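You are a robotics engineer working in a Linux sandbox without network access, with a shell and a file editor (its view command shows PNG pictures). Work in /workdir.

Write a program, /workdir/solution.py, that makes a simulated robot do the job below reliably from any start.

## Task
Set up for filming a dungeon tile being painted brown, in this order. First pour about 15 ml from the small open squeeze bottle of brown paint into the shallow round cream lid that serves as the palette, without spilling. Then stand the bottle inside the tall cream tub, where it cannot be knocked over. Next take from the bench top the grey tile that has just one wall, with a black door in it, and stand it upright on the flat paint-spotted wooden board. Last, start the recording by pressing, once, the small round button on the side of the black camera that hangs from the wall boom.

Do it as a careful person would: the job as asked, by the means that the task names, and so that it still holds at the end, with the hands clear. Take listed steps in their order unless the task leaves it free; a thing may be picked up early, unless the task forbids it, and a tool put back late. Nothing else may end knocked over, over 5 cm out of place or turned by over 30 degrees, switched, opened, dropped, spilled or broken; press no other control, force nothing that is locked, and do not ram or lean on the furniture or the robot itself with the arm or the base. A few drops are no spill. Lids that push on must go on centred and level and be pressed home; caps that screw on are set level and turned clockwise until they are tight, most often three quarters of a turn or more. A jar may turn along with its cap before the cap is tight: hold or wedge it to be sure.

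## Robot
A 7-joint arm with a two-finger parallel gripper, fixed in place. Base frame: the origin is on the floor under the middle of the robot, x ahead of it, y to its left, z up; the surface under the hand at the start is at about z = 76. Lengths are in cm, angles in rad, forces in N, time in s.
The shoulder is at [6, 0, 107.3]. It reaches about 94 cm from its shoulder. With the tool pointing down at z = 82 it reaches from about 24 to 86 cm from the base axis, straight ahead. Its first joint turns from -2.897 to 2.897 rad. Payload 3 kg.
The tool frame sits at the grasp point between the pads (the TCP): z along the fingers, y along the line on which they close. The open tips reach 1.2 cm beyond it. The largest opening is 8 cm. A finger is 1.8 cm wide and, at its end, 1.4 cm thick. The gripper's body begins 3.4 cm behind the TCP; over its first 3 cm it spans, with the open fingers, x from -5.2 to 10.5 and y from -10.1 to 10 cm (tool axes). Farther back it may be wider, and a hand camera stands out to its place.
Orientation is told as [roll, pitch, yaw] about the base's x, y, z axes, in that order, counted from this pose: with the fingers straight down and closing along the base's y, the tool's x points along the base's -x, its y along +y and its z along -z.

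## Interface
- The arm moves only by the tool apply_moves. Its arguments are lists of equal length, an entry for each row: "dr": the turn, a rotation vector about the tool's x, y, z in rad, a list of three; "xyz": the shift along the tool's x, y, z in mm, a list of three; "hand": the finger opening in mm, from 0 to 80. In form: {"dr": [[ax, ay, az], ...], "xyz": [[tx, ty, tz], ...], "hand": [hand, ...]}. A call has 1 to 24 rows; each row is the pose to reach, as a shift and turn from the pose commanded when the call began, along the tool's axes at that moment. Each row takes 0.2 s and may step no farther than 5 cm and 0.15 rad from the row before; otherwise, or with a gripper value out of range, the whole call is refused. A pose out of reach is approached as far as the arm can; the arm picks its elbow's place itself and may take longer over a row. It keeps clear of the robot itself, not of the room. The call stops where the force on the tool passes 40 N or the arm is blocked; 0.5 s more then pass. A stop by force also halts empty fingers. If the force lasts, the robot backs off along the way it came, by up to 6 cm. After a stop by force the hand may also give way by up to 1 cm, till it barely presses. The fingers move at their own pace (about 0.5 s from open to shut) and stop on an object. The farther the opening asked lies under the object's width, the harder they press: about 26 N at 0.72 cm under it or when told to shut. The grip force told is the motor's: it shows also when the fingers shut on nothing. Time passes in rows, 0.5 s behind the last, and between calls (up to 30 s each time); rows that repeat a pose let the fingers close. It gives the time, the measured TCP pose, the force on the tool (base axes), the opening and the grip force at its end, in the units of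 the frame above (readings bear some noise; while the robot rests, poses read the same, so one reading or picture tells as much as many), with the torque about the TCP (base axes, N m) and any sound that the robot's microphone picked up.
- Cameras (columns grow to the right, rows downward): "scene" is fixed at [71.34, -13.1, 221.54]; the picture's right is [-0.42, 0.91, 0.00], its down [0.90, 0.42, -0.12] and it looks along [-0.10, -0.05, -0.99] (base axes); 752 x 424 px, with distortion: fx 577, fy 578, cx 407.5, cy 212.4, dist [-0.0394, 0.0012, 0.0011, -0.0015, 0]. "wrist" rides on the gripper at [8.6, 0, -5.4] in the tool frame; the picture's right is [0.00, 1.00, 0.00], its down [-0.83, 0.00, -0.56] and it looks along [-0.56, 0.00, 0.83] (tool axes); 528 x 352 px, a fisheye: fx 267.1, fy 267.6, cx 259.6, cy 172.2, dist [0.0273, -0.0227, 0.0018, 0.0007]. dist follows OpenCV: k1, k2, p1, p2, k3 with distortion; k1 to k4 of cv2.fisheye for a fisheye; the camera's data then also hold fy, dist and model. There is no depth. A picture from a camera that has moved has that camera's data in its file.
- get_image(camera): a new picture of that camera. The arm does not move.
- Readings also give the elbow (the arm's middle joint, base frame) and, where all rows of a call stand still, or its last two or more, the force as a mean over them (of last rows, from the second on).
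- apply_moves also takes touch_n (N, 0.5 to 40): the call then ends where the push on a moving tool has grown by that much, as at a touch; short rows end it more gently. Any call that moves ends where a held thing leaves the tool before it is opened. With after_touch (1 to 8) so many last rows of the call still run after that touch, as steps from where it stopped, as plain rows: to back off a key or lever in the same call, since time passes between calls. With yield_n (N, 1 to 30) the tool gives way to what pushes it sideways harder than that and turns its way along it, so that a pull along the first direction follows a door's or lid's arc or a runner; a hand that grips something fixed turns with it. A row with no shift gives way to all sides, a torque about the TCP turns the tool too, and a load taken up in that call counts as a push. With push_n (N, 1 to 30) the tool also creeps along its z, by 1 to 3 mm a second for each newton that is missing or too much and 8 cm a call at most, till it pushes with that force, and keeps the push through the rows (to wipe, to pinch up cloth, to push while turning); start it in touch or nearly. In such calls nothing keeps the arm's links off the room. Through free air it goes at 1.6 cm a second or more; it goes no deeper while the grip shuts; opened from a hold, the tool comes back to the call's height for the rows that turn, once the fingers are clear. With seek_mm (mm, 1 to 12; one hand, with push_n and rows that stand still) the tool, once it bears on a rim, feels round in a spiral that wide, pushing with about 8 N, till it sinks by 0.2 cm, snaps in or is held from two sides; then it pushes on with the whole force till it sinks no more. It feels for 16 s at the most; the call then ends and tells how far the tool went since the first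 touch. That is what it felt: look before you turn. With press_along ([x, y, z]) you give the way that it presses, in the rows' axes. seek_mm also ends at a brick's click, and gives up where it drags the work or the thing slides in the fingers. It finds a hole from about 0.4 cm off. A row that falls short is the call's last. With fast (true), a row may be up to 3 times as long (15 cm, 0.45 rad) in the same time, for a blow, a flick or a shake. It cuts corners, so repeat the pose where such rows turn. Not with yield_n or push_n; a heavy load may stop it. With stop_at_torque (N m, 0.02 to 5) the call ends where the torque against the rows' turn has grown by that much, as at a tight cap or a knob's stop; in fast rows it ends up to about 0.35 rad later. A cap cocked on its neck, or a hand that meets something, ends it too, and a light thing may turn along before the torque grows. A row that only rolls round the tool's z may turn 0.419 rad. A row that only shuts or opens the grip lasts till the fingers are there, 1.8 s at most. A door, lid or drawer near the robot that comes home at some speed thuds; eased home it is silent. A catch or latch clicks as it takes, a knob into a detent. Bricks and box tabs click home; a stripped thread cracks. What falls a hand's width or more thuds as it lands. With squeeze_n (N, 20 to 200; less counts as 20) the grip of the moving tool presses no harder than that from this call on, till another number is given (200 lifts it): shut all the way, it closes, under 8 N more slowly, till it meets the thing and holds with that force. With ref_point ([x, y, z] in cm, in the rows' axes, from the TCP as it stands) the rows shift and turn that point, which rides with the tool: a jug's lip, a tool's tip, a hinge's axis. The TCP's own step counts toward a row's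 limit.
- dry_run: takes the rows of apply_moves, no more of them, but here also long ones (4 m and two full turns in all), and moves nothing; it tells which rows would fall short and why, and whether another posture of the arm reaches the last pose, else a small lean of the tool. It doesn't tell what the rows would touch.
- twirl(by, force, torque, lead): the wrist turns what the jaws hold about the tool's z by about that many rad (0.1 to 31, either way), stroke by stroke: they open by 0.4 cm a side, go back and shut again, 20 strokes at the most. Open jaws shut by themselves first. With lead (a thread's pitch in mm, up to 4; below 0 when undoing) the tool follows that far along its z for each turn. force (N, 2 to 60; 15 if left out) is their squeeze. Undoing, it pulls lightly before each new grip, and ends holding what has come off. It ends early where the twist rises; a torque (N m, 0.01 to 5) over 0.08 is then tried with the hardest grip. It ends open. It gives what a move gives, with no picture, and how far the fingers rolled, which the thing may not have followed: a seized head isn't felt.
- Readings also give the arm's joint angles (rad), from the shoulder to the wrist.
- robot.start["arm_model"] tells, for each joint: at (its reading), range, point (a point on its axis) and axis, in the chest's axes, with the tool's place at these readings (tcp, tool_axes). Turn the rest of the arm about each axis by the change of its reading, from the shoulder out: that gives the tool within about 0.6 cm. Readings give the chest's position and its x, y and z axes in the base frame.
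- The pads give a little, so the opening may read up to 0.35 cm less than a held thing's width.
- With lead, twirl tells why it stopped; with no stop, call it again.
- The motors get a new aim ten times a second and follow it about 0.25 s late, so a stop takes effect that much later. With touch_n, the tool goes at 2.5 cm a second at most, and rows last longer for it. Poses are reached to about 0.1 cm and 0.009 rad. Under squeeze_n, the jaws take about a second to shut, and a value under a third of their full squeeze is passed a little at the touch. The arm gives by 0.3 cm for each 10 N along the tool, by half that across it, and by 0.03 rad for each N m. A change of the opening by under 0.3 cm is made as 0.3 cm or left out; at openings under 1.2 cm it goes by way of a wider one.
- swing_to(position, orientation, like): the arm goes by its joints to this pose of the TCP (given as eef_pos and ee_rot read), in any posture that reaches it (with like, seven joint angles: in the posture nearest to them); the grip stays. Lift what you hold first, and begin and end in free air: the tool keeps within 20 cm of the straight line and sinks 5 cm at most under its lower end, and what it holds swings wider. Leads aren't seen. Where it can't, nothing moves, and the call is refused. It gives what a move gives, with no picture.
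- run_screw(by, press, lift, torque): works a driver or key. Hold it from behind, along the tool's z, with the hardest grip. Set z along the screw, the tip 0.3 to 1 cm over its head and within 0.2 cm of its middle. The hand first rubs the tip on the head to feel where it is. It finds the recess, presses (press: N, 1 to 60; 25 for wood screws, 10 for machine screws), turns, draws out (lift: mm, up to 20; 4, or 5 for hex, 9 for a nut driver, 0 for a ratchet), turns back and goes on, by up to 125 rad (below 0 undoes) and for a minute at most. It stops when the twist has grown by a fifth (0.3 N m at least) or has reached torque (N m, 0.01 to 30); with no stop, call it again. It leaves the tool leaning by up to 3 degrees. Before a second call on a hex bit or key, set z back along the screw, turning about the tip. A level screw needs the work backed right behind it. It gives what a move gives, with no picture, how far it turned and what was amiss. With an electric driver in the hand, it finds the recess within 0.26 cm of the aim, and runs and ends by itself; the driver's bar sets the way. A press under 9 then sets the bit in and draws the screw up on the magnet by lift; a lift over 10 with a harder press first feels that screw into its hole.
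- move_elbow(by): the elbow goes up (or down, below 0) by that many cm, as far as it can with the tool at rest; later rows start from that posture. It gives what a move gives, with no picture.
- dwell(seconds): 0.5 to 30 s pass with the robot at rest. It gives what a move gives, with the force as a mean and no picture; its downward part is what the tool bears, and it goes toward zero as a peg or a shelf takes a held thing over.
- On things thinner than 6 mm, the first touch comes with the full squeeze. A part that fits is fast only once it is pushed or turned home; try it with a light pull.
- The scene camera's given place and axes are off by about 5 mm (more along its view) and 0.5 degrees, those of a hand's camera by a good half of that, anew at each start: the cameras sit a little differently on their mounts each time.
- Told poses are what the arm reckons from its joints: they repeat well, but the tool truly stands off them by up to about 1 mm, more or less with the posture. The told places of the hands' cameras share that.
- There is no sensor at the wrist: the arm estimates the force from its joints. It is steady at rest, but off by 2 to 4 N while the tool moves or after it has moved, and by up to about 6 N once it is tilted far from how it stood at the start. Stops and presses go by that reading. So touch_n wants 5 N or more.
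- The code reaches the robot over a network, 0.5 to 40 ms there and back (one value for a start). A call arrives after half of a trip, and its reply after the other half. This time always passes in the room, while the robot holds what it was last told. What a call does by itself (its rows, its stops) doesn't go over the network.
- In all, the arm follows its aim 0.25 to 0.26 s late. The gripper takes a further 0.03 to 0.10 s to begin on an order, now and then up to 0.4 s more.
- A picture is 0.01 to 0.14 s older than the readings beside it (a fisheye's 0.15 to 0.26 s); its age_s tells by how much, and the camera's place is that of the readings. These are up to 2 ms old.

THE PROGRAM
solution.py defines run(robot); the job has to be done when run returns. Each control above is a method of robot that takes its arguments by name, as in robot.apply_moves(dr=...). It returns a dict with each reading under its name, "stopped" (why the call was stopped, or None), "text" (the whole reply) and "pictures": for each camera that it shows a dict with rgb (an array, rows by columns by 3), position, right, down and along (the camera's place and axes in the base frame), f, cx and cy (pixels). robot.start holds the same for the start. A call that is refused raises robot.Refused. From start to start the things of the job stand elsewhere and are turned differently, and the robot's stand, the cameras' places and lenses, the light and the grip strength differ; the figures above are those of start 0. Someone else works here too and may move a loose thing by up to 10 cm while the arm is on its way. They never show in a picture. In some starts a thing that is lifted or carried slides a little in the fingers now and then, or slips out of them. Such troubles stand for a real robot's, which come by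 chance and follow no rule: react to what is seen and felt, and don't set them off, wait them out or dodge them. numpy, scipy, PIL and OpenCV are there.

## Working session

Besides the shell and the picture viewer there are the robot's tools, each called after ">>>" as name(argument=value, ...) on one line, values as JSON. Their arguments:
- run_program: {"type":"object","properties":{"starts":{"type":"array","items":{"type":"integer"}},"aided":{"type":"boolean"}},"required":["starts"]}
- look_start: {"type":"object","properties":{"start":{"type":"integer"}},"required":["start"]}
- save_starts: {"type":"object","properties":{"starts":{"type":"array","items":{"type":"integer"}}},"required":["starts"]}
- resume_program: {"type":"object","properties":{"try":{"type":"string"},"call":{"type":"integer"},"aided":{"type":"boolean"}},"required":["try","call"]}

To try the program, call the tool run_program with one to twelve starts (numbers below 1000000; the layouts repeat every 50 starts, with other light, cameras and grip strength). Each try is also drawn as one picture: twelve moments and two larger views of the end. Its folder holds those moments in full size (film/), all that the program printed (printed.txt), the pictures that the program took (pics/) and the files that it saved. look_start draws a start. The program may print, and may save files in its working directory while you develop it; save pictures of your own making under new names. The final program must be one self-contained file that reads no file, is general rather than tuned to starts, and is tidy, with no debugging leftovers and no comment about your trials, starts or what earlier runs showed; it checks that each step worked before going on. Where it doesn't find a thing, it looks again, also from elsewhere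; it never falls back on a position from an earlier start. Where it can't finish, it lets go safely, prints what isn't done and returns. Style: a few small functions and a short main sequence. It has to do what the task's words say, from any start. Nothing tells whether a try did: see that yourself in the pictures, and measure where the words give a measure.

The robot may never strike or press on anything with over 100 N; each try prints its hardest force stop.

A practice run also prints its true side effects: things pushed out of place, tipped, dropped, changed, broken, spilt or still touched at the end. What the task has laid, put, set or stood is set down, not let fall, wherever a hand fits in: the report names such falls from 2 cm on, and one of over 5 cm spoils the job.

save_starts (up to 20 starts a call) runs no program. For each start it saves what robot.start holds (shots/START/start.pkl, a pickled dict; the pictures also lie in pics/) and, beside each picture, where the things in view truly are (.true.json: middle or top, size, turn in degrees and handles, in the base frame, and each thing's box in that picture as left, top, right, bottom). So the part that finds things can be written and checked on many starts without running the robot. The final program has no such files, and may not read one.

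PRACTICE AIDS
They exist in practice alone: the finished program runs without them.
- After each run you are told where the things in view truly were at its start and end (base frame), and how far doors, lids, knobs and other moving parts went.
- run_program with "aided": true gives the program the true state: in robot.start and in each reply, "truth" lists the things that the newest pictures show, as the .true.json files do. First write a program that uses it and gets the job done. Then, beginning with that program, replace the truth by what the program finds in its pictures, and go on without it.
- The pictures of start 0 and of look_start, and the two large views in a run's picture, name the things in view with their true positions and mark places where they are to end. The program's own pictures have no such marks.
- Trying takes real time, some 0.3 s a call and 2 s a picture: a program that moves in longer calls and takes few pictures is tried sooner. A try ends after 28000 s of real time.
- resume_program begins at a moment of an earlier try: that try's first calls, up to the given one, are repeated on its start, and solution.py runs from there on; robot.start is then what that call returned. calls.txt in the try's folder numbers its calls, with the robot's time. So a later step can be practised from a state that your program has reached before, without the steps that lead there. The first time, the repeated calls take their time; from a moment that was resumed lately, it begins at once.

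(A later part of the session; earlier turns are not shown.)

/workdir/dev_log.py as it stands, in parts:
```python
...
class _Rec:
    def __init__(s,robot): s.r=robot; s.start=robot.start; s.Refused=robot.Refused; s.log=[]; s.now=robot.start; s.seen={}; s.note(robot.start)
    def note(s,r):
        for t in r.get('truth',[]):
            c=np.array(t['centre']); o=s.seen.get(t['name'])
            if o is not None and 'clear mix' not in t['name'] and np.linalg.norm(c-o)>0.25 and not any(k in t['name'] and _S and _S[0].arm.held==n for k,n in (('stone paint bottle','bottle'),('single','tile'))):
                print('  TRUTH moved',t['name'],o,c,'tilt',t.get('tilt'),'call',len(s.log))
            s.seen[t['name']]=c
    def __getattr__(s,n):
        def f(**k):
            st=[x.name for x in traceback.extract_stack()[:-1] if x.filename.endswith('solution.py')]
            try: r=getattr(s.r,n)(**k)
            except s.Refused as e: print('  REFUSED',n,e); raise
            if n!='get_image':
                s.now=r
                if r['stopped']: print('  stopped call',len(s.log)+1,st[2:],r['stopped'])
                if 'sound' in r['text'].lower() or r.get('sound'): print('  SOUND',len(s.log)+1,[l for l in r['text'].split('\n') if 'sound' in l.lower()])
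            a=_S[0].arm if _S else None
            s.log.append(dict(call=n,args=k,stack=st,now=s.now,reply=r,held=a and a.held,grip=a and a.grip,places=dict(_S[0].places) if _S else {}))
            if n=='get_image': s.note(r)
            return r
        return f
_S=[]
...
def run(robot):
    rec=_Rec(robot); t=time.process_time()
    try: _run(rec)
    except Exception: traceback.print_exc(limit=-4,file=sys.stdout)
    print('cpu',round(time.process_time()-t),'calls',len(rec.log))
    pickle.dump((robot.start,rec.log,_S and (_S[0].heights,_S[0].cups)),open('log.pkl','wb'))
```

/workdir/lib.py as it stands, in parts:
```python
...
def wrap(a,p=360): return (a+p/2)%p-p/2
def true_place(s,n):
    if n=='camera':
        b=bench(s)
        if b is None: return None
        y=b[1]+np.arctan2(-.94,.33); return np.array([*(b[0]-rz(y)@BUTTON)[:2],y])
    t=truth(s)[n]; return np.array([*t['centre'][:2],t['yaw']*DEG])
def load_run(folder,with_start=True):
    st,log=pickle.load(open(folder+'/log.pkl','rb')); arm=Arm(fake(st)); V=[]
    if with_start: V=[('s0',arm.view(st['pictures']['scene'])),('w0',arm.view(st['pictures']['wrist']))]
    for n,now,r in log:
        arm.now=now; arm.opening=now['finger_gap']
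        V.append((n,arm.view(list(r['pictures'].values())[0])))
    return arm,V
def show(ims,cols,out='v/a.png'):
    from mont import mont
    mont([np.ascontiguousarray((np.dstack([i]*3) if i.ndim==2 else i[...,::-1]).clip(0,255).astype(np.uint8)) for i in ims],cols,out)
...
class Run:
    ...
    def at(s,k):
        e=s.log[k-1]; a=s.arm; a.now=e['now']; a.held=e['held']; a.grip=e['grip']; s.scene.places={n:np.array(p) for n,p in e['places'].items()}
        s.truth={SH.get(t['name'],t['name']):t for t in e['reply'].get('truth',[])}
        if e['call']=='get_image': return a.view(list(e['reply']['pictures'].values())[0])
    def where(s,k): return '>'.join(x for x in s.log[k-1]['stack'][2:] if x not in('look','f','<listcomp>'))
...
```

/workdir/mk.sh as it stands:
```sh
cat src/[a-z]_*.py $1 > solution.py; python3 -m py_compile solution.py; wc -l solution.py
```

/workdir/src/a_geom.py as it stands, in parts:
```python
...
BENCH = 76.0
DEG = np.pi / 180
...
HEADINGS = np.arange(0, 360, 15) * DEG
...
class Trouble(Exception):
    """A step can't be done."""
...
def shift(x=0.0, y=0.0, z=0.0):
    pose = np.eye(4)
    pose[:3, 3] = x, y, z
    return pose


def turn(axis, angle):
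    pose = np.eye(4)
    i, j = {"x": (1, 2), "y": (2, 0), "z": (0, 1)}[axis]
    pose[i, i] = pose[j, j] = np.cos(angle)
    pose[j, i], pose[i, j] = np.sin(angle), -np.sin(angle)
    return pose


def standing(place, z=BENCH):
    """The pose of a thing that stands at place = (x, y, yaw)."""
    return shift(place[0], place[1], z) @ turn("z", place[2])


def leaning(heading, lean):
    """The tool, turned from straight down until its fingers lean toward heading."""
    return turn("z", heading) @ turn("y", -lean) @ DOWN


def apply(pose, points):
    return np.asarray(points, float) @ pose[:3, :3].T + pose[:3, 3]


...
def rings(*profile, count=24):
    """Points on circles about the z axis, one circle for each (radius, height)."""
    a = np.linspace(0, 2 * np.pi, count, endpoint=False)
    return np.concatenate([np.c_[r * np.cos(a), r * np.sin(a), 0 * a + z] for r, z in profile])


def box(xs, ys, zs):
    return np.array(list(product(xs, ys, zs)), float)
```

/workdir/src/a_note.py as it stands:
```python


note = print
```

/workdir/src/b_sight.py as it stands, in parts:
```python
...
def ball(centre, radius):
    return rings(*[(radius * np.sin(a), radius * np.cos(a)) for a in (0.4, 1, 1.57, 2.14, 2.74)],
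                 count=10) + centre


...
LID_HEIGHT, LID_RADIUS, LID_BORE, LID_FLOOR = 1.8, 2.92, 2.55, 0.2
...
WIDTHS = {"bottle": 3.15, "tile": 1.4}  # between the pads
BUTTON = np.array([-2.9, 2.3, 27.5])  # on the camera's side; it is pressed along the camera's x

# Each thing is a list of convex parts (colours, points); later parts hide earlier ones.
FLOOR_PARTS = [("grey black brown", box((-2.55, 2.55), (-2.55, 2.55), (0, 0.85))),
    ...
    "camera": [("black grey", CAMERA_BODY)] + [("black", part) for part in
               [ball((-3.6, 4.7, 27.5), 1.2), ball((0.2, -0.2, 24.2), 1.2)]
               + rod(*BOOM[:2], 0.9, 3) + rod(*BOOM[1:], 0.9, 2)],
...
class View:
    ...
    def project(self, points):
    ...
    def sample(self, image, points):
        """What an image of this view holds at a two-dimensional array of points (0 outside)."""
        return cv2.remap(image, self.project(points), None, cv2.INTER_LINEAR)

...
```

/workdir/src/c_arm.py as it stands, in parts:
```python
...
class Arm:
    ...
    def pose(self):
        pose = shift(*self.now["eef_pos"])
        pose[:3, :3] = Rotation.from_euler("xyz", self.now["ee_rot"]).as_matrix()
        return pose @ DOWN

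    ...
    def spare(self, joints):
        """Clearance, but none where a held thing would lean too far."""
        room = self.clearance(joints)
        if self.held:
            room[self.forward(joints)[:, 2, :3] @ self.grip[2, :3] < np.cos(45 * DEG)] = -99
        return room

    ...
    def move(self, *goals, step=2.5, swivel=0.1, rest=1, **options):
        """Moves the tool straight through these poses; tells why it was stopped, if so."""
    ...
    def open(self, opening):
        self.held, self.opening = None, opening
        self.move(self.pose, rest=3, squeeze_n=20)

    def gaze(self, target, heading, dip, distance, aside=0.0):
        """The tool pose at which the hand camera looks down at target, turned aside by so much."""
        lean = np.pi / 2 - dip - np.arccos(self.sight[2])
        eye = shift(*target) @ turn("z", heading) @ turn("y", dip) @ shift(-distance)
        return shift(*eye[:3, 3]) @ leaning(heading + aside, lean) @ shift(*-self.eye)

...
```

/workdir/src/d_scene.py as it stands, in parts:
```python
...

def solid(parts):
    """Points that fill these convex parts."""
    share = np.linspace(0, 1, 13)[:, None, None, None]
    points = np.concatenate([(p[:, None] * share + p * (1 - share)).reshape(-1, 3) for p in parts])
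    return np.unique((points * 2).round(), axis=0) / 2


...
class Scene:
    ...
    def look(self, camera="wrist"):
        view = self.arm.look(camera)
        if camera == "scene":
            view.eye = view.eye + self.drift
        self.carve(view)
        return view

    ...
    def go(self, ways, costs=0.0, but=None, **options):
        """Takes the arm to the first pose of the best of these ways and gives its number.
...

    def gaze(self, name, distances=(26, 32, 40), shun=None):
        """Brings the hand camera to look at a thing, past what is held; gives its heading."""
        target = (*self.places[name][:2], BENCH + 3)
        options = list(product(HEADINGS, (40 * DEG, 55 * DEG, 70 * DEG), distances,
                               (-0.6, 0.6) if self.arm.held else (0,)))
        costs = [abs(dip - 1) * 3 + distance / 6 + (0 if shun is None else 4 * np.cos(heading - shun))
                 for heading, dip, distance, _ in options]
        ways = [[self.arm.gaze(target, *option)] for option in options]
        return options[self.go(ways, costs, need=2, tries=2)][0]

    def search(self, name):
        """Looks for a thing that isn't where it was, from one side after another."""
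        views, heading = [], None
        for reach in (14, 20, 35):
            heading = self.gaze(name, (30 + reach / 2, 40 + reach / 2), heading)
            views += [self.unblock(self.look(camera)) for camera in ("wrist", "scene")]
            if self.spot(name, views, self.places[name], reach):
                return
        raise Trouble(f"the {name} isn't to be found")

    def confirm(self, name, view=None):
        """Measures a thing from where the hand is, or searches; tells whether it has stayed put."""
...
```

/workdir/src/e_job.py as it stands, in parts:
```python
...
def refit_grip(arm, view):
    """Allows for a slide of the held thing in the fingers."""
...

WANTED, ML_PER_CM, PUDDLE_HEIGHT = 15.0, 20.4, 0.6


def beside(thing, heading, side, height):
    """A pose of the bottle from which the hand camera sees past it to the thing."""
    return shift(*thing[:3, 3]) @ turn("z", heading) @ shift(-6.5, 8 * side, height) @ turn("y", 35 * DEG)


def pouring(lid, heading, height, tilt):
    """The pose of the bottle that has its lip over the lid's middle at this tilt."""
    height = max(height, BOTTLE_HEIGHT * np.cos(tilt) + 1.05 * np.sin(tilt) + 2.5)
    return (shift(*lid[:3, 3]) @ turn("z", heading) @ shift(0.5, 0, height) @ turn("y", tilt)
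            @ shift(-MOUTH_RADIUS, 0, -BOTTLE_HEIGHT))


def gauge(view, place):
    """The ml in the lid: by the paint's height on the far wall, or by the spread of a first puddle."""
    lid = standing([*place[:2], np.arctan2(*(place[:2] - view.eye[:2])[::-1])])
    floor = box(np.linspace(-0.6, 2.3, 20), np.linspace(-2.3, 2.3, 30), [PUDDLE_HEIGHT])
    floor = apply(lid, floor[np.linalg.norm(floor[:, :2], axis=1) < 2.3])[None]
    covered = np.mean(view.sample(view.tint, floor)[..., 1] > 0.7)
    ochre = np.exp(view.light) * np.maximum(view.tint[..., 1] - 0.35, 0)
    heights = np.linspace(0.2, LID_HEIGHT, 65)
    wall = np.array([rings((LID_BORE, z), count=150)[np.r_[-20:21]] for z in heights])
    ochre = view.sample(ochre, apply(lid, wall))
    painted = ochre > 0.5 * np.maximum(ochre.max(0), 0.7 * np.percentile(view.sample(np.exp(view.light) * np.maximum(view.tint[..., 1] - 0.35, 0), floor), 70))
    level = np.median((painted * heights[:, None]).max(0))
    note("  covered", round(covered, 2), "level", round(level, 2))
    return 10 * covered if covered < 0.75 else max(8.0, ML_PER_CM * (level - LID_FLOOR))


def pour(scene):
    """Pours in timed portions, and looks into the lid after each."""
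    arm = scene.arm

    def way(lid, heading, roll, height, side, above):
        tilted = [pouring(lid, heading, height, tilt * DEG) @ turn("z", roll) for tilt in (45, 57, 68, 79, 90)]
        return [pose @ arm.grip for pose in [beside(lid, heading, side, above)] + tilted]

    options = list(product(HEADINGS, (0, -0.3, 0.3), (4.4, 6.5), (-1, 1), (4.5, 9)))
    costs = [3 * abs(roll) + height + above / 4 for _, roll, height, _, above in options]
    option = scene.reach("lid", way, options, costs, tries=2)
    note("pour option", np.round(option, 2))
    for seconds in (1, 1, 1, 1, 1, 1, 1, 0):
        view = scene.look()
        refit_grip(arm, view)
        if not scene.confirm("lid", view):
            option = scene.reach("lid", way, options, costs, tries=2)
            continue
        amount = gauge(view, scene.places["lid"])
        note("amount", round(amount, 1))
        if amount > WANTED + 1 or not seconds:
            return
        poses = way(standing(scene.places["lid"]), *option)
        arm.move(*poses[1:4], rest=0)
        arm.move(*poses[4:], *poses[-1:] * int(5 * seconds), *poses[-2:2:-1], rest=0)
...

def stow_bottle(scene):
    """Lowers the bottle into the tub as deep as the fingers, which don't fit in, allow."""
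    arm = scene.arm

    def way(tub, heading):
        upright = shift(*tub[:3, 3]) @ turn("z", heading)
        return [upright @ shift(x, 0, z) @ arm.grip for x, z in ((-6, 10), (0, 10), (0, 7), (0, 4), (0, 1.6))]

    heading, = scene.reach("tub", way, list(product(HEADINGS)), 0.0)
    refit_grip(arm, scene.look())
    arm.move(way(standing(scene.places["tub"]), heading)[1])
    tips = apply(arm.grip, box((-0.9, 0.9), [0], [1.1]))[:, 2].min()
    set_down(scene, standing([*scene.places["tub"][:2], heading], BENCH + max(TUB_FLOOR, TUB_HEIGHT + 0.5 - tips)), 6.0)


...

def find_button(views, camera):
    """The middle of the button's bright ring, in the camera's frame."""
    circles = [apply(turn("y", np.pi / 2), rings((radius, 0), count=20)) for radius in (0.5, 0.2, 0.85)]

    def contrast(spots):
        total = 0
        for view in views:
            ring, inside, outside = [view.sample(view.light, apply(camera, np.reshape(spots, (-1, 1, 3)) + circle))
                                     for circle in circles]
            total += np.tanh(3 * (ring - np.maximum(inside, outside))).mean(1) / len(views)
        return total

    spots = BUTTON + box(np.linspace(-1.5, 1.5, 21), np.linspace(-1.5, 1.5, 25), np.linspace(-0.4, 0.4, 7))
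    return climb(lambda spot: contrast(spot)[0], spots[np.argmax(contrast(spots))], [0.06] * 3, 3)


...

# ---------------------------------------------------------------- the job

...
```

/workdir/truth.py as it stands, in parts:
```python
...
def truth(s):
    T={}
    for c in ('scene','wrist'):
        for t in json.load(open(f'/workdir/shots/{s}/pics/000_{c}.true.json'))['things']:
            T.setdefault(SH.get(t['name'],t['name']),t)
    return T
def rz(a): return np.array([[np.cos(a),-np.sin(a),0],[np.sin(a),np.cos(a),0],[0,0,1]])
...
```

View /workdir/v/a.png

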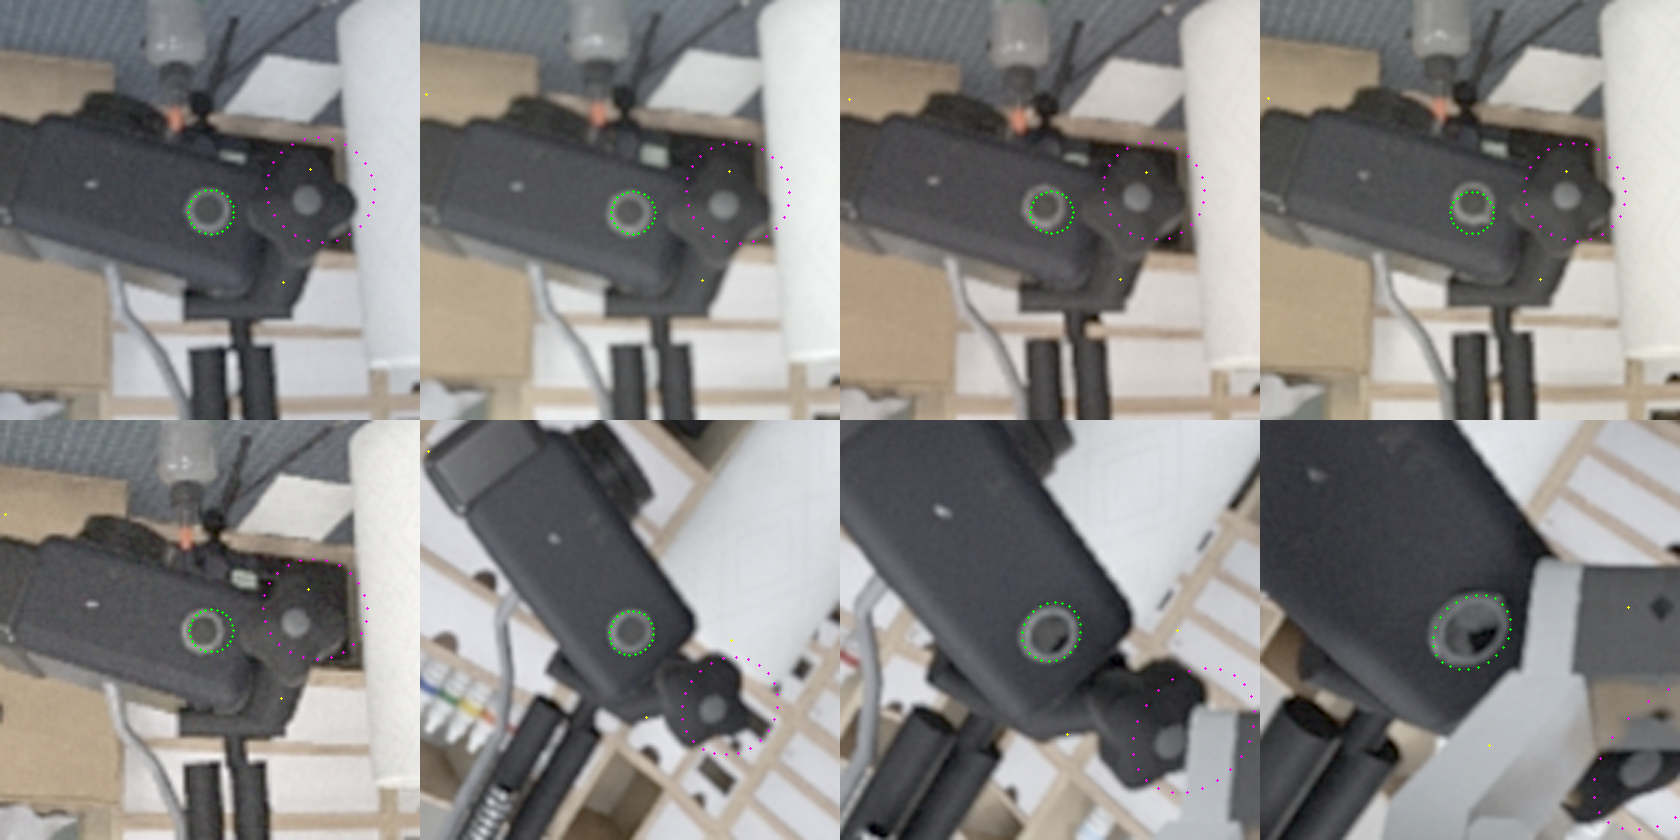

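```bash
cd /workdir && export OMP_NUM_THREADS=1 OPENBLAS_NUM_THREADS=1; cat > t13.py <<'E'
from lib import *
from scipy.optimize import least_squares
O=[]
for s in (6,7):
    arm,V=load_run(f'runs/012_start{s}',False); O.append((dict(V)['key'],standing(true_place(s,'camera'))))
r=Run('027_start3'); key=[t for e in r.log for t in e['reply'].get('truth',[]) if 'key' in t['name']][0]
y=np.arctan2(*key['axis'][1::-1]); c=standing([*(np.array(key['handles'][0])-rz(y)@BUTTON)[:2],y])
for k in (104,106,109): O.append((r.at(k),c))
P={'ring':[(208,211),(209,213),(211,213),(210,211),(210,211)],'cap':[(307,200),(304,205),(292,290),(330,322),(385,348)],'mark':[(92,184),(97,186),(134,118),(102,92),(57,54)],
'lobe':[(250,210),(248,214),(240,262),(249,280),None],'corner':[(250,290),(247,290),(210,300),(205,316),(188,313)]}
for n,px in P.items():
    def res(p):
        return np.concatenate([(v.project(apply(c,p)).astype(float)-v.project(apply(c,BUTTON)).round()+70+.5)*3-q for (v,c),q in zip(O,px) if q])
    s=least_squares(res,BUTTON,diff_step=1e-3,x_scale=1); print(n,s.x.round(2),abs(s.fun).max().round(1))
E
python3 t13.py
```

```text
ring [-2.92  2.25 27.5 ] 1.5
cap [-4.78  4.38 27.8 ] 3.3
mark [-2.82 -0.59 26.76] 5.4
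lobe [-4.13  3.09 27.93] 8.0
corner [-2.42  3.41 29.31] 10.0
```

```bash
cd /workdir && export OMP_NUM_THREADS=1 OPENBLAS_NUM_THREADS=1; python3 - <<'E'
p='src/b_sight.py'; s=open(p).read()
s=s.replace('''it is pressed along the camera's x
''','''it is pressed along the camera's x
KNOB, KNOB_RADIUS = np.array([-4.8, 4.43, 27.8]), 1.35  # the top of the clamp knob beside it
''')
s=s.replace('ball((-3.6, 4.7, 27.5), 1.2)','ball(KNOB + (1, 0, 0), KNOB_RADIUS)')
open(p,'w').write(s)
p='src/c_arm.py'; s=open(p).read()
s=s.replace('''        return shift(*eye[:3, 3]) @ leaning(heading + aside, lean) @ shift(*-self.eye)''','''        return eye @ turn("z", aside) @ turn("y", -dip) @ leaning(0, lean) @ shift(*-self.eye)''')
s=s.replace('np.cos(45 * DEG)','np.cos(58 * DEG)')
open(p,'w').write(s)
p='src/d_scene.py'; s=open(p).read()
a=s.index('    def gaze'); b=s.index('    def search')
s=s[:a]+'''    def gaze(self, name, distances, shun=None):
        """Brings the hand camera to look at a thing, past what is held; gives its heading."""
        target = (*self.places[name][:2], BENCH + 2)
        options = list(product(HEADINGS, (40 * DEG, 50 * DEG, 62 * DEG), distances,
                               (-0.45, 0.45) if self.arm.held else (0,)))
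        costs = [abs(dip - 0.87) * 4 + distance / 3 + (0 if shun is None else 4 * np.cos(heading - shun))
                 for heading, dip, distance, _ in options]
        ways = [[self.arm.gaze(target, *option)] for option in options]
        return options[self.go(ways, costs, need=1.5, tries=2)][0]

    def inspect(self, name):
        """Measures a thing in a near look, and gives that view."""
        for _ in range(4):
            self.gaze(name, (17, 21, 26))
            view = self.look()
            if self.confirm(name, view):
                return view
        raise Trouble(f"the {name} doesn't stay in its place")

'''+s[b:]
open(p,'w').write(s)
p='src/e_job.py'; s=open(p).read()
a=s.index('def beside'); b=s.index('def pouring')
s=s[:a]+s[b:]
s=s.replace('shift(0.5, 0, height)','shift(0.9, 0, height)')
a=s.index('def gauge'); b=s.index('def stow_bottle')
s=s[:a]+'''def gauge(view, place):
    """The ml in the lid: by the paint's height on the far wall, or by the spread of a first puddle."""
    lid = standing([*place[:2], np.arctan2(*(place[:2] - view.eye[:2])[::-1])])
    floor = box(np.linspace(-0.6, 2.3, 20), np.linspace(-2.3, 2.3, 30), [PUDDLE_HEIGHT])
    floor = apply(lid, floor[np.linalg.norm(floor[:, :2], axis=1) < 2.3])[None]
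    covered = np.mean(view.sample(view.tint, floor)[..., 1] > 0.7)
    ochre = np.exp(view.light) * np.maximum(view.tint[..., 1] - 0.35, 0)
    heights = np.linspace(0.2, LID_HEIGHT, 65)
    wall = view.sample(ochre, apply(lid, [rings((LID_BORE, z), count=150)[np.r_[-20:21]] for z in heights]))
    painted = wall > 0.5 * np.maximum(wall.max(0), 0.7 * np.percentile(view.sample(ochre, floor), 70))
    level = np.median((painted * heights[:, None]).max(0))
    note("  covered", round(covered, 2), "level", round(level, 2))
    return 8 * covered if covered < 0.8 else max(7.0, ML_PER_CM * (level - LID_FLOOR))


def pour(scene):
    """Tilts the bottle a little farther each time, till the lid holds what is wanted."""
    arm, tilt = scene.arm, None

    def way(heading, roll, height):
        return [pouring(standing(scene.places["lid"]), heading, height, angle * DEG) @ turn("z", roll) @ arm.grip
                for angle in np.linspace(52, tilt, 5)]

    options = list(product(HEADINGS, (0, -0.3, 0.3, -0.6, 0.6), (4.4, 6.5)))
    costs = [2 * abs(roll) + height for _, roll, height in options]
    for _ in range(8):
        view = scene.inspect("lid")
        amount = gauge(view, scene.places["lid"])
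        brief(f"ml {amount:.1f}")
        if amount > WANTED - 1.2:
            return
        tilt = FIRST_TILT if tilt is None else tilt + np.clip((WANTED - amount) / ML_PER_DEGREE, 0.5, 4)
        refit_grip(arm, scene.look())
        option = options[scene.go([way(*option) for option in options], costs, but="lid", tries=2)]
        brief(f"tilt {tilt:.1f}")
        note("pour option", np.round(option, 2))
        scene.look()
        poses = way(*option)
        arm.move(*poses[1:], swivel=0.08)
        arm.now = arm.robot.dwell(seconds=12)
        arm.move(*poses[-2::-1], swivel=0.08, rest=8)
    raise Trouble("the lid doesn't fill")


'''+s[b:]
s=s.replace('PUDDLE_HEIGHT = 15.0, 20.4, 0.6\n','PUDDLE_HEIGHT = 15.0, 20.0, 0.6\nFIRST_TILT, ML_PER_DEGREE = 86.0, 2.5\n')
a=s.index('def find_button'); b=s.index('# ---------------------------------------------------------------- the job')
s=s[:a]+'''def brightest(views, poses, middle, bright, dark):
    """The one of these poses of the camera at which a circle about middle is brighter than others."""
    total = 0
    for view in views:
        light = [view.sample(view.light, (apply(turn("y", np.pi / 2), rings((radius, 0), count=20)) + middle)
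                             @ poses[:, :3, :3].swapaxes(1, 2) + poses[:, None, :3, 3])
                 for radius in (bright, *dark)]
        total += np.tanh(3 * (light[0] - np.max(light[1:], 0))).mean(1) / len(views)
    return poses[np.argmax(total)], total.max()


def find_button(views, camera):
    """The camera's pose by the bright ring of the button and the knob's cap, and how clear they are."""
    for reach, count in ((1.8, 29), (0.15, 7)):
        line = np.linspace(-reach, reach, count)
        poses = np.array([camera @ shift(*step) for step in box(line, line, line[abs(line) < 0.3])])
        camera, ring = brightest(views, poses, BUTTON, 0.47, (0.2, 0.8))
    poses = np.array([camera @ shift(*BUTTON) @ turn("z", angle * DEG) @ shift(*-BUTTON) for angle in range(-18, 19)])
    camera, cap = brightest(views, poses, KNOB, 0.15, (0.5,))
    note("ring", round(ring, 2), "cap", round(cap, 2))
    return camera, ring


def presses(eye):
    """Tool poses in the camera's frame that put a corner of the shut fingers on the button, and their costs."""
    fingers = solid([box((-0.9, 0.9), (-1.42, 1.42), (-0.5, 1.15)),
                     np.r_[box((-0.9, 0.9), (-1.5, 1.5), [-0.5]), box((-0.9, 0.9), (-2.7, 2.7), [-2.1])]], 8)
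    tools, costs = [], []
    for heading, dip, spin in product((-16, -8, 0, 15, 30), (-30, -15, 0, 15, 30, 45), range(0, 360, 15)):
        tool = leaning(heading * DEG, (90 - dip) * DEG) @ turn("z", spin * DEG)
        corners = apply(tool, box((-0.8, 0.8), (-1.3, 1.3), [1.15]))
        second, lead = corners[np.argsort(corners[:, 0])[-2:]]
        tool = shift(*(BUTTON - lead)) @ tool
        beside = apply(tool, fingers) - KNOB
        room = np.linalg.norm(beside[beside[:, 0] > -0.4, 1:], axis=1).min() - KNOB_RADIUS
        sight = BUTTON - apply(tool @ shift(z=-6), eye)
        square = sight[0] / np.linalg.norm(sight)
        if room > 0.3 and lead[0] - second[0] > 0.15 and square > 0.6:
            tools.append(tool)
            costs.append(-6 * room - 6 * square)
    return tools, np.array(costs)


def press_button(scene):
    arm = scene.arm
    arm.open(0)
    tools, costs = presses(arm.eye)

    def way(camera, tool):
        return [camera @ tool @ shift(z=-9), camera @ tool @ shift(z=-4), camera @ shift(-2.5) @ tool]

    camera = standing(scene.places["camera"])
    tool = tools[scene.go([way(camera, tool) for tool in tools], costs, need=0.3)]
    views = [scene.look()]
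    camera, clear = find_button(views, camera)
    arm.move(way(camera, tool)[1])
    views.append(scene.look())
    camera, clear = find_button(views, camera)
    brief(f"button {apply(camera, BUTTON).round(2)} yaw {np.arctan2(camera[1, 0], camera[0, 0]) / DEG:.0f} q {clear:.2f} axis {tool[:3, 2].round(2)}")
    arm.move(way(camera, tool)[2], camera @ shift(-1.2) @ tool, touch_n=6)
    before = arm.now
    touched = arm.move(camera @ shift(1.0) @ tool, step=0.1, touch_n=7)
    brief(f"depth {(np.linalg.inv(camera) @ arm.pose - tool)[:3, 3].round(2)} {bool(touched)}")
    note(before["force"], arm.now["text"])
    scene.look()
    arm.move(*way(camera, tool)[::-1])
    note(arm.now["text"])
    scene.look()


'''+s[b:]
open(p,'w').write(s)
p='src/d_scene.py'; s=open(p).read()
s=s.replace('def solid(parts):','def solid(parts, per_cm=2):').replace('np.unique((points * 2).round(), axis=0) / 2','np.unique((points * per_cm).round(), axis=0) / per_cm')
open(p,'w').write(s)
open('src/a_note.py','w').write('''

NOTES, BRIEF = [], []


def note(*words):
    NOTES.append(" ".join(map(str, words)))


def brief(text):
    note(text)
    BRIEF.append(text)
''')
p='dev_log.py'; s=open(p).read()
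s=s.replace("print('  TRUTH moved',t['name'],o,c,'tilt',t.get('tilt'),'call',len(s.log))","(note if any(k in t['name'] for k in ('stone paint bottle','single')) and s.was else brief)(f\"MOVED {t['name']} {o}->{c} tilt {t.get('tilt')} call {len(s.log)}\")")
s=s.replace("s.seen={};","s.seen={}; s.was=False;")
s=s.replace("print('  REFUSED',n,e)","brief(f'REFUSED {n} {str(e)[:80]}')")
s=s.replace("if r['stopped']: print('  stopped call',len(s.log)+1,st[2:],r['stopped'])","if r['stopped']: (note if 'as much as was asked' in r['stopped'] and st[-2] in ('set_down','press_button') else brief)(f\"STOP {len(s.log)+1} {st[-2]} {r['stopped'][:75]}\")")
s=s.replace("print('  SOUND',len(s.log)+1,[l for l in r['text'].split('\\n') if 'sound' in l.lower()])","brief(f'SOUND {len(s.log)+1} {st[-2]} '+str([l for l in r['text'].split(chr(10)) if 'sound' in l.lower()]))")
s=s.replace("            a=_S[0].arm if _S else None\n","            a=_S[0].arm if _S else None\n            if a and a.held: s.was=True\n            if a and 'move_tile' in st and not a.held and 'set_down' not in st and n!='get_image' and 'take' in st: s.was=False\n")
s=s.replace("except Exception: traceback.print_exc(limit=-4,file=sys.stdout)","except Exception as e: note(traceback.format_exc()); brief('EXC '+repr(e)+' '+'>'.join(x.name for x in traceback.extract_tb(e.__traceback__)[2:]))")
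s=s.replace("print('cpu',round(time.process_time()-t),'calls',len(rec.log))","print(' | '.join(BRIEF),'| cpu',round(time.process_time()-t)); open('notes.txt','w').write(chr(10).join(NOTES))")
open(p,'w').write(s)
E
echo "note=brief=print" >> lib.py
cat > t13.py <<'E'
from lib import *
r=Run('027_start3'); t=time.time(); T,C=presses(r.arm.eye); print(len(T),time.time()-t,np.sort(C)[::10].round(1))
for k in np.argsort(C)[:8]: print(T[k][:3,2].round(2),T[k][:3,0].round(2),C[k].round(2))
V=[r.at(k) for k in (104,106)]; r.at(104); cam=standing(r.scene.places['camera'])
for vs in (V[:1],V):
    t=time.time(); cam,q=find_button(vs,cam); print(apply(cam,BUTTON).round(2),np.arctan2(cam[1,0],cam[0,0])/DEG,time.time()-t)
print('true 72.2 14.4',np.arctan2(-.43,.9)/DEG)
for s in (6,7,13,23,35):
    arm,V=load_run(f'runs/012_start{s}',False); tp=true_place(s,'camera'); cam,q=find_button([dict(V)['key']],standing(tp+(.6,-.7,.15)))
    print(apply(np.linalg.inv(standing(tp))@cam,BUTTON).round(2),wrap((np.arctan2(cam[1,0],cam[0,0])-tp[2])/DEG).round())
E
python3 t13.py
```

```text
22 0.0630350112915039 [-8.5 -7.2 -6.3]
[ 0.61  0.35 -0.71] [-0.79  0.36 -0.5 ] -8.46
[ 0.96 -0.13 -0.26] [-0.14 -0.99  0.  ] -7.98
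[ 0.96 -0.13  0.26] [-0.14 -0.99  0.  ] -7.64
[ 0.87  0.   -0.5 ] [-0.13 -0.97 -0.22] -7.6
[ 0.93 -0.27  0.26] [-0.11 -0.87 -0.48] -7.51
[ 0.83 -0.24  0.5 ] [-0.14 -0.96 -0.22] -7.35
[ 0.96 -0.13 -0.26] [ 0.14  0.99 -0.  ] -7.34
[ 0.86 -0.12  0.5 ] [-0.14 -0.99  0.  ] -7.33
ring 0.86 cap 0.91
[ 73.96  14.13 103.63] -33.48732126780473 0.07041263580322266
ring 0.86 cap 0.57
[ 71.96  14.4  103.5 ] -29.487321267804727 0.10470294952392578
true 72.2 14.4 -25.53743439063632
ring 0.9 cap 0.99
[-2.26  2.25 27.29] -3.0
ring 0.91 cap 0.98
[-1.68  2.22 27.19] -5.0
ring 0.92 cap 0.99
[-2.36  2.12 27.19] -3.0
ring 0.91 cap 0.99
[-2.73  2.32 27.19] -2.0
ring 0.94 cap 0.99
[-2.21  2.08 27.32] -3.0
```

```bash
cd /workdir && sed -i 's/np.array(\[-4.8, 4.43, 27.8\])/np.array([-4.8, 4.36, 27.8])/' src/b_sight.py && sed -i 's/return \[camera @ tool @ shift(z=-9), camera/return [camera @ shift(0, -3, 1) @ tool @ shift(z=-9), camera/' src/e_job.py && sh mk.sh dev_log.py
```

```text
1075 solution.py
```

>>> run_program(starts=[0,1,3,24], aided=true)

```text
start 0: the program ran to its end; ended at 272 s after 109 calls; force stops 0; side effects: none; picture: runs/028_start0/film.png
truly, at the start (base frame, cm): earth stone paint bottle middle [70.2, -23.4, 81.1], turned -121.0 degrees; palette lid middle [52.2, -46.6, 76.9], turned -87.0 degrees; cream mixing tub middle [90.1, -10.1, 80.0], turned 88.0 degrees; single doorway tile middle [59.2, 9.1, 78.9], turned -145.0 degrees; drying board middle [45.8, -31.4, 76.3], turned -12.0 degrees; overhead camera record key middle [61.3, -46.1, 103.5], slid to -0.0 (shut 0.0, open 0.2)
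truly, at the end (base frame, cm): earth stone paint bottle middle [90.5, -10.2, 81.5], turned -166.0 degrees; palette lid middle [52.2, -46.6, 76.9], turned -87.0 degrees; cream mixing tub middle [90.1, -10.1, 80.0], turned 88.0 degrees; single doorway tile middle [45.7, -31.2, 79.5], turned 153.0 degrees; drying board middle [45.8, -31.4, 76.3], turned -12.0 degrees; overhead camera record key middle [61.3, -46.1, 103.5], slid to -0.0 (shut 0.0, open 0.2); overhead camera middle [59.6, -49.0, 102.7], turned to -34.9 degrees (shut -35.0, open 35.0); corner doorway tile middle [66.5, -54.2, 78.9], turned 160.0 degrees; used paper towel middle [47.5, -66.0, 76.4], its own corners [[56.8, -62.1, 76.9], [40.2, -59.5, 76.0], [38.3, -70.1, 76.4], [54.8, -72.6, 76.3]], 100% lying open; rinse water cup middle [82.0, -48.6, 81.0], turned -90.0 degrees; fine paint brush middle [63.8, -66.0, 76.3], turned 86.0 degrees; castle grey paint bottle cap middle [69.5, -74.5, 87.5], turned -150.0 degrees
truly, parts that move: overhead camera record key slides from 0 (shut) to 2 (open) mm: -0 at the start, -0 to 1.3 on the way, -0 at the end; overhead camera turns from -35 (shut) to 35 (open) degrees: -35 at the start, -35 to -34.9 on the way, -34.9 at the end; tripod camera shutter key slides from 0 (shut) to 2 (open) mm: -0 at the start, -0 to -0 on the way, -0 at the end; tripod camera record key slides from 0 (shut) to 2 (open) mm: -0 at the start, -0 to -0 on the way, -0 at the end
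ml 0.8 | tilt 86.0 | ml 10.5 | tilt 87.8 | ml 10.0 | tilt 89.8 | ml 15.5 | button [ 61.33 -45.89 103.34] yaw -73 q 0.90 axis [ 0.61  0.35 -0.71] | depth [ 0.06 -0.04 -0.01] True | cpu 95

start 1: the program ran to its end; ended at 54 s after 29 calls; force stops 0; side effects: earth stone is still touched; picture: runs/028_start1/film.png
truly, at the start (base frame, cm): earth stone paint bottle middle [10.1, 69.7, 81.1], turned 148.0 degrees; palette lid middle [39.1, 77.2, 76.9], turned 34.0 degrees; cream mixing tub middle [22.5, 89.6, 80.0], turned -22.0 degrees; single doorway tile middle [0.4, 62.9, 78.9], turned -25.0 degrees; drying board middle [35.2, 56.3, 76.3], turned 168.0 degrees; overhead camera middle [44.0, 64.6, 102.7], turned to -35.0 degrees (shut -35.0, open 35.0)
truly, at the end (base frame, cm): earth stone paint bottle middle [34.4, 82.0, 84.1], turned 25.0 degrees; palette lid middle [39.1, 77.2, 76.9], turned 34.0 degrees; cream mixing tub middle [22.5, 89.6, 80.0], turned -22.0 degrees; single doorway tile middle [0.4, 62.9, 78.9], turned -25.0 degrees; drying board middle [35.2, 56.3, 76.3], turned 168.0 degrees; rinse water cup middle [43.6, 87.0, 81.0], turned 0.0 degrees; corner doorway tile middle [49.2, 71.5, 78.9], turned -110.0 degrees; earth stone paint bottle cap middle [15.0, 80.0, 77.9], turned 0.0 degrees; overhead camera middle [44.0, 64.6, 102.7], turned to -35.0 degrees (shut -35.0, open 35.0); fine paint brush middle [61.0, 68.8, 76.3], turned 176.0 degrees; clear mixing cup middle [38.6, 113.6, 83.8], turned 0.0 degrees; clear mixing cup middle [38.6, 113.6, 82.4], turned 0.0 degrees; clear mixing cup middle [38.6, 113.6, 81.0], turned 0.0 degrees; gold paint bottle middle [27.1, 114.1, 86.4], turned 36.0 degrees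; castle grey paint bottle middle [69.5, 74.5, 81.2], turned -60.0 degrees; clear drip cup middle [26.0, 114.9, 81.0], turned 0.0 degrees
truly, parts that move: overhead camera turns from -35 (shut) to 35 (open) degrees: -35 at the start, -35 to -35 on the way, -35 at the end
ml 0.8 | EXC Trouble('no clear way for the arm') pour>go | cpu 22

start 3: the program ran to its end; ended at 199 s after 102 calls; force stops 0; side effects: none; picture: runs/028_start3/film.png
truly, at the start (base frame, cm): earth stone paint bottle middle [56.6, 36.7, 81.1], turned 134.0 degrees; palette lid middle [61.5, -4.5, 76.9], turned 160.0 degrees; cream mixing tub middle [71.2, 20.5, 80.0], turned 132.0 degrees; single doorway tile middle [61.1, 54.8, 78.9], turned 7.0 degrees; drying board middle [44.3, 31.0, 76.3], turned 171.0 degrees
truly, at the end (base frame, cm): earth stone paint bottle middle [71.5, 20.0, 81.5], turned 14.0 degrees; palette lid middle [61.5, -4.5, 76.9], turned 160.0 degrees; cream mixing tub middle [71.2, 20.5, 80.0], turned 132.0 degrees; drying board middle [44.3, 31.0, 76.3], turned 171.0 degrees; overhead camera record key middle [72.4, 14.3, 103.5], slid to -0.0 (shut 0.0, open 0.2); overhead camera middle [73.3, 11.1, 102.7], turned to -35.0 degrees (shut -35.0, open 35.0); corner doorway tile middle [81.8, 12.3, 78.9], turned -155.0 degrees; rinse water cup middle [88.8, 27.2, 81.0], turned -45.0 degrees; earth stone paint bottle cap middle [63.6, 42.5, 77.9], turned -45.0 degrees; fine paint brush middle [88.2, 2.0, 76.3], turned 131.0 degrees; used paper towel middle [76.8, -9.5, 76.4], its own corners [[80.6, -0.2, 76.9], [67.0, -10.1, 76.0], [73.1, -18.9, 76.4], [86.5, -9.0, 76.3]], 100% lying open; castle grey paint bottle cap middle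 [98.3, 0.0, 87.5], turned -105.0 degrees
truly, parts that move: overhead camera record key slides from 0 (shut) to 2 (open) mm: -0 at the start, -0 to 0.6 on the way, -0 at the end; overhead camera turns from -35 (shut) to 35 (open) degrees: -35 at the start, -35 to -35 on the way, -35 at the end
ml 0.1 | tilt 86.0 | ml 8.0 | tilt 88.8 | ml 9.0 | tilt 91.2 | ml 23.5 | button [ 73.44  14.4  103.5 ] yaw -30 q 0.87 axis [ 0.96 -0.13 -0.26] | depth [-1.04  0.03  0.03] True | cpu 36

start 24: the program ran to its end; ended at 201 s after 102 calls; force stops 0; side effects: none; picture: runs/028_start24/film.png
truly, at the start (base frame, cm): earth stone paint bottle middle [31.9, 56.2, 81.1], turned -120.0 degrees; palette lid middle [56.5, 41.5, 76.9], turned 133.0 degrees; cream mixing tub middle [73.0, 57.1, 80.0], turned 151.0 degrees; single doorway tile middle [51.6, 61.1, 78.9], turned -68.0 degrees; drying board middle [21.5, 42.9, 76.3], turned 13.0 degrees; overhead camera middle [55.6, 21.6, 102.7], turned to -35.0 degrees (shut -35.0, open 35.0)
truly, at the end (base frame, cm): earth stone paint bottle middle [72.9, 56.9, 81.5], turned 167.0 degrees; palette lid middle [56.5, 41.5, 76.9], turned 133.0 degrees; cream mixing tub middle [73.0, 57.1, 80.0], turned 151.0 degrees; single doorway tile middle [21.3, 42.5, 79.5], turned -46.0 degrees; drying board middle [21.5, 42.9, 76.3], turned 13.0 degrees; overhead camera record key middle [54.7, 24.9, 103.5], slid to -0.0 (shut 0.0, open 0.2); overhead camera middle [55.6, 21.6, 102.7], turned to -34.6 degrees (shut -35.0, open 35.0); corner doorway tile middle [64.1, 22.8, 78.9], turned -155.0 degrees; earth stone paint bottle cap middle [46.0, 53.0, 77.9], turned -45.0 degrees; rinse water cup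 middle [71.1, 37.8, 81.0], turned -45.0 degrees; fine paint brush middle [70.6, 12.6, 76.3], turned 131.0 degrees; used paper towel middle [59.1, 1.1, 76.4], its own corners [[62.9, 10.4, 76.9], [49.3, 0.5, 76.0], [55.4, -8.3, 76.4], [68.9, 1.6, 76.3]], 100% lying open; castle grey paint bottle cap middle [80.6, 10.6, 87.5], turned -105.0 degrees
truly, parts that move: overhead camera turns from -35 (shut) to 35 (open) degrees: -35 at the start, -35 to -34.6 on the way, -34.6 at the end; overhead camera record key slides from 0 (shut) to 2 (open) mm: -0 at the start, -0 to 1.3 on the way, -0 at the end; centre unit first drawer slides from 0 (shut) to 110 (open) mm: -0 at the start, -0 to -0 on the way, -0 at the end; centre unit second drawer slides from 0 (shut) to 110 (open) mm: 0 at the start, 0 to 0 on the way, 0 at the end
ml 0.4 | tilt 86.0 | ml 7.0 | tilt 89.2 | ml 6.3 | tilt 92.7 | ml 17.5 | button [ 54.3   24.73 103.5 ] yaw -45 q 0.88 axis [ 0.96 -0.13 -0.26] | depth [0.21 0.04 0.05] True | cpu 35
```

```bash
cd /workdir && export OMP_NUM_THREADS=1 OPENBLAS_NUM_THREADS=1; for s in 0 3 24; do grep -E "slide|option|covered|^\[|^force|ring" runs/028_start$s/notes.txt | cut -c1-60 | tr '\n' ';'; echo; echo; done; cat > t13.py <<'E'
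from lib import *
I=[]
for f in ('028_start0','028_start3'):
    r=Run(f); ks=[k for k in r.pics if 'press' in r.where(k)]
    for k in ks[1:4]:
        v=r.at(k); I.append(255*(v.rgb/255)**0.6); print(k,r.truth.get('key'))
    for k in r.pics:
        if r.where(k)=='pour':
            r.at(k); B=r.arm.pose@np.linalg.inv(r.arm.grip); t=r.truth.get('bottle'); print('  ',k,round(np.arccos(B[2,2])/DEG,1),t['tilt'],apply(np.linalg.inv(B),t['centre']).round(2))
show(I,3)
E
python3 t13.py
```

```text
  covered 0.1 level 0.0;slide [ 0.02  0.39 -0.    0.01] 0.4;pour option [3.4 0.3 4.4];  covered 0.99 level 0.73;slide [-0.02 -0.11 -0.03 -0.02] 0.48;pour option [3.93 0.3  4.4 ];  covered 0.99 level 0.7;slide [-0.02  0.02  0.   -0.02] 0.49;pour option [3.14 0.3  4.4 ];  covered 0.99 level 0.98;slide [ 0.    0.    0.   -0.08] 0.02;slide [ 0.17 -0.22  0.01 -0.22] 0.34;ring 0.96 cap 0.97;ring 0.9 cap 0.98;[0.7, 2.6, -1.1] time_s: 269.8;force: [0.2, 4.8, -2.6];force: [1.1, 2.3, -3.5];

  covered 0.01 level 0.0;slide [ 0.02  0.41 -0.04 -0.13] 0.51;pour option [1.57 0.   4.4 ];  covered 0.98 level 0.6;slide [ 0.13  0.11 -0.01  0.  ] 0.45;pour option [1.57 0.   4.4 ];  covered 1.0 level 0.65;slide [-0.45 -0.36  0.07  0.01] 0.26;pour option [1.57 0.   4.4 ];  covered 1.0 level 1.38;slide [-0.19  0.19 -0.02  0.06] 0.16;slide [-0.06 -0.3   0.05  0.19] 0.34;ring 0.85 cap 0.78;ring 0.87 cap 0.28;[1.0, 1.3, -0.9] time_s: 197.4;force: [-0.6, 2.1, -0.3];force: [0.4, 0.8, -1.0];

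  covered 0.05 level 1.42;slide [ 0.08 -0.08  0.   -0.2 ] 0.62;pour option [3.14 0.   4.4 ];  covered 0.87 level 0.45;slide [ 0.04 -0.08  0.   -0.22] 0.57;pour option [2.62 0.   4.4 ];  covered 0.79 level 0.73;slide [-0.04 -0.02 -0.   -0.11] 0.57;pour option [2.36 0.   4.4 ];  covered 0.84 level 1.08;slide [ 0.    0.04  0.   -0.09] 0.02;slide [ 0.15 -0.17  0.02 -0.36] 0.42;ring 0.88 cap 0.79;ring 0.88 cap 0.56;[0.8, 0.6, -0.3] time_s: 199.0;force: [-1.5, 1.8, -0.9];force: [0.8, 1.8, -1.2];

104 {'name': 'overhead camera record key', 'centre': [61.3, -46.1, 103.5], 'handles': [[61.2, -45.9, 103.5]], 'moves': 'slides', 'axis': [0.33, -0.94, 0.0], 'now': -0.0, 'shut_open': [0.0, 0.2]}
107 {'name': 'overhead camera record key', 'centre': [61.3, -46.2, 103.5], 'handles': [[61.3, -46.1, 103.5]], 'moves': 'slides', 'axis': [0.33, -0.94, 0.0], 'now': 0.13, 'shut_open': [0.0, 0.2]}
109 {'name': 'overhead camera record key', 'centre': [61.3, -46.1, 103.5], 'handles': [[61.2, -45.9, 103.5]], 'moves': 'slides', 'axis': [0.33, -0.94, 0.0], 'now': -0.0, 'shut_open': [0.0, 0.2]}
   26 26.2 26 [ 0.08 -0.    5.13]
   33 51.8 51 [0.39 0.04 4.79]
   41 26.6 27 [ 0.39 -0.04  4.71]
   46 52.1 50 [ 0.39 -0.01  4.9 ]
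   56 28.0 26 [ 0.42 -0.02  4.88]
   61 52.2 50 [0.48 0.05 4.83]
97 {'name': 'overhead camera record key', 'centre': [72.4, 14.3, 103.5], 'handles': [[72.2, 14.4, 103.5]], 'moves': 'slides', 'axis': [0.9, -0.43, 0.0], 'now': -0.0, 'shut_open': [0.0, 0.2]}
100 {'name': 'overhead camera record key', 'centre': [72.4, 14.3, 103.5], 'handles': [[72.3, 14.3, 103.5]], 'moves': 'slides', 'axis': [0.9, -0.44, 0.0], 'now': 0.06, 'shut_open': [0.0, 0.2]}
102 {'name': 'overhead camera record key', 'centre': [72.4, 14.3, 103.5], 'handles': [[72.2, 14.4, 103.5]], 'moves': 'slides', 'axis': [0.9, -0.44, 0.0], 'now': -0.0, 'shut_open': [0.0, 0.2]}
   27 36.3 36 [-0.16  0.12  5.13]
   30 51.9 49 [0.16 0.01 4.73]
   37 38.2 36 [ 0.15 -0.    4.73]
   40 51.9 49 [0.22 0.01 4.6 ]
   46 38.7 36 [ 0.18 -0.03  4.54]
   48 51.7 53 [0.1  0.01 5.08]
```

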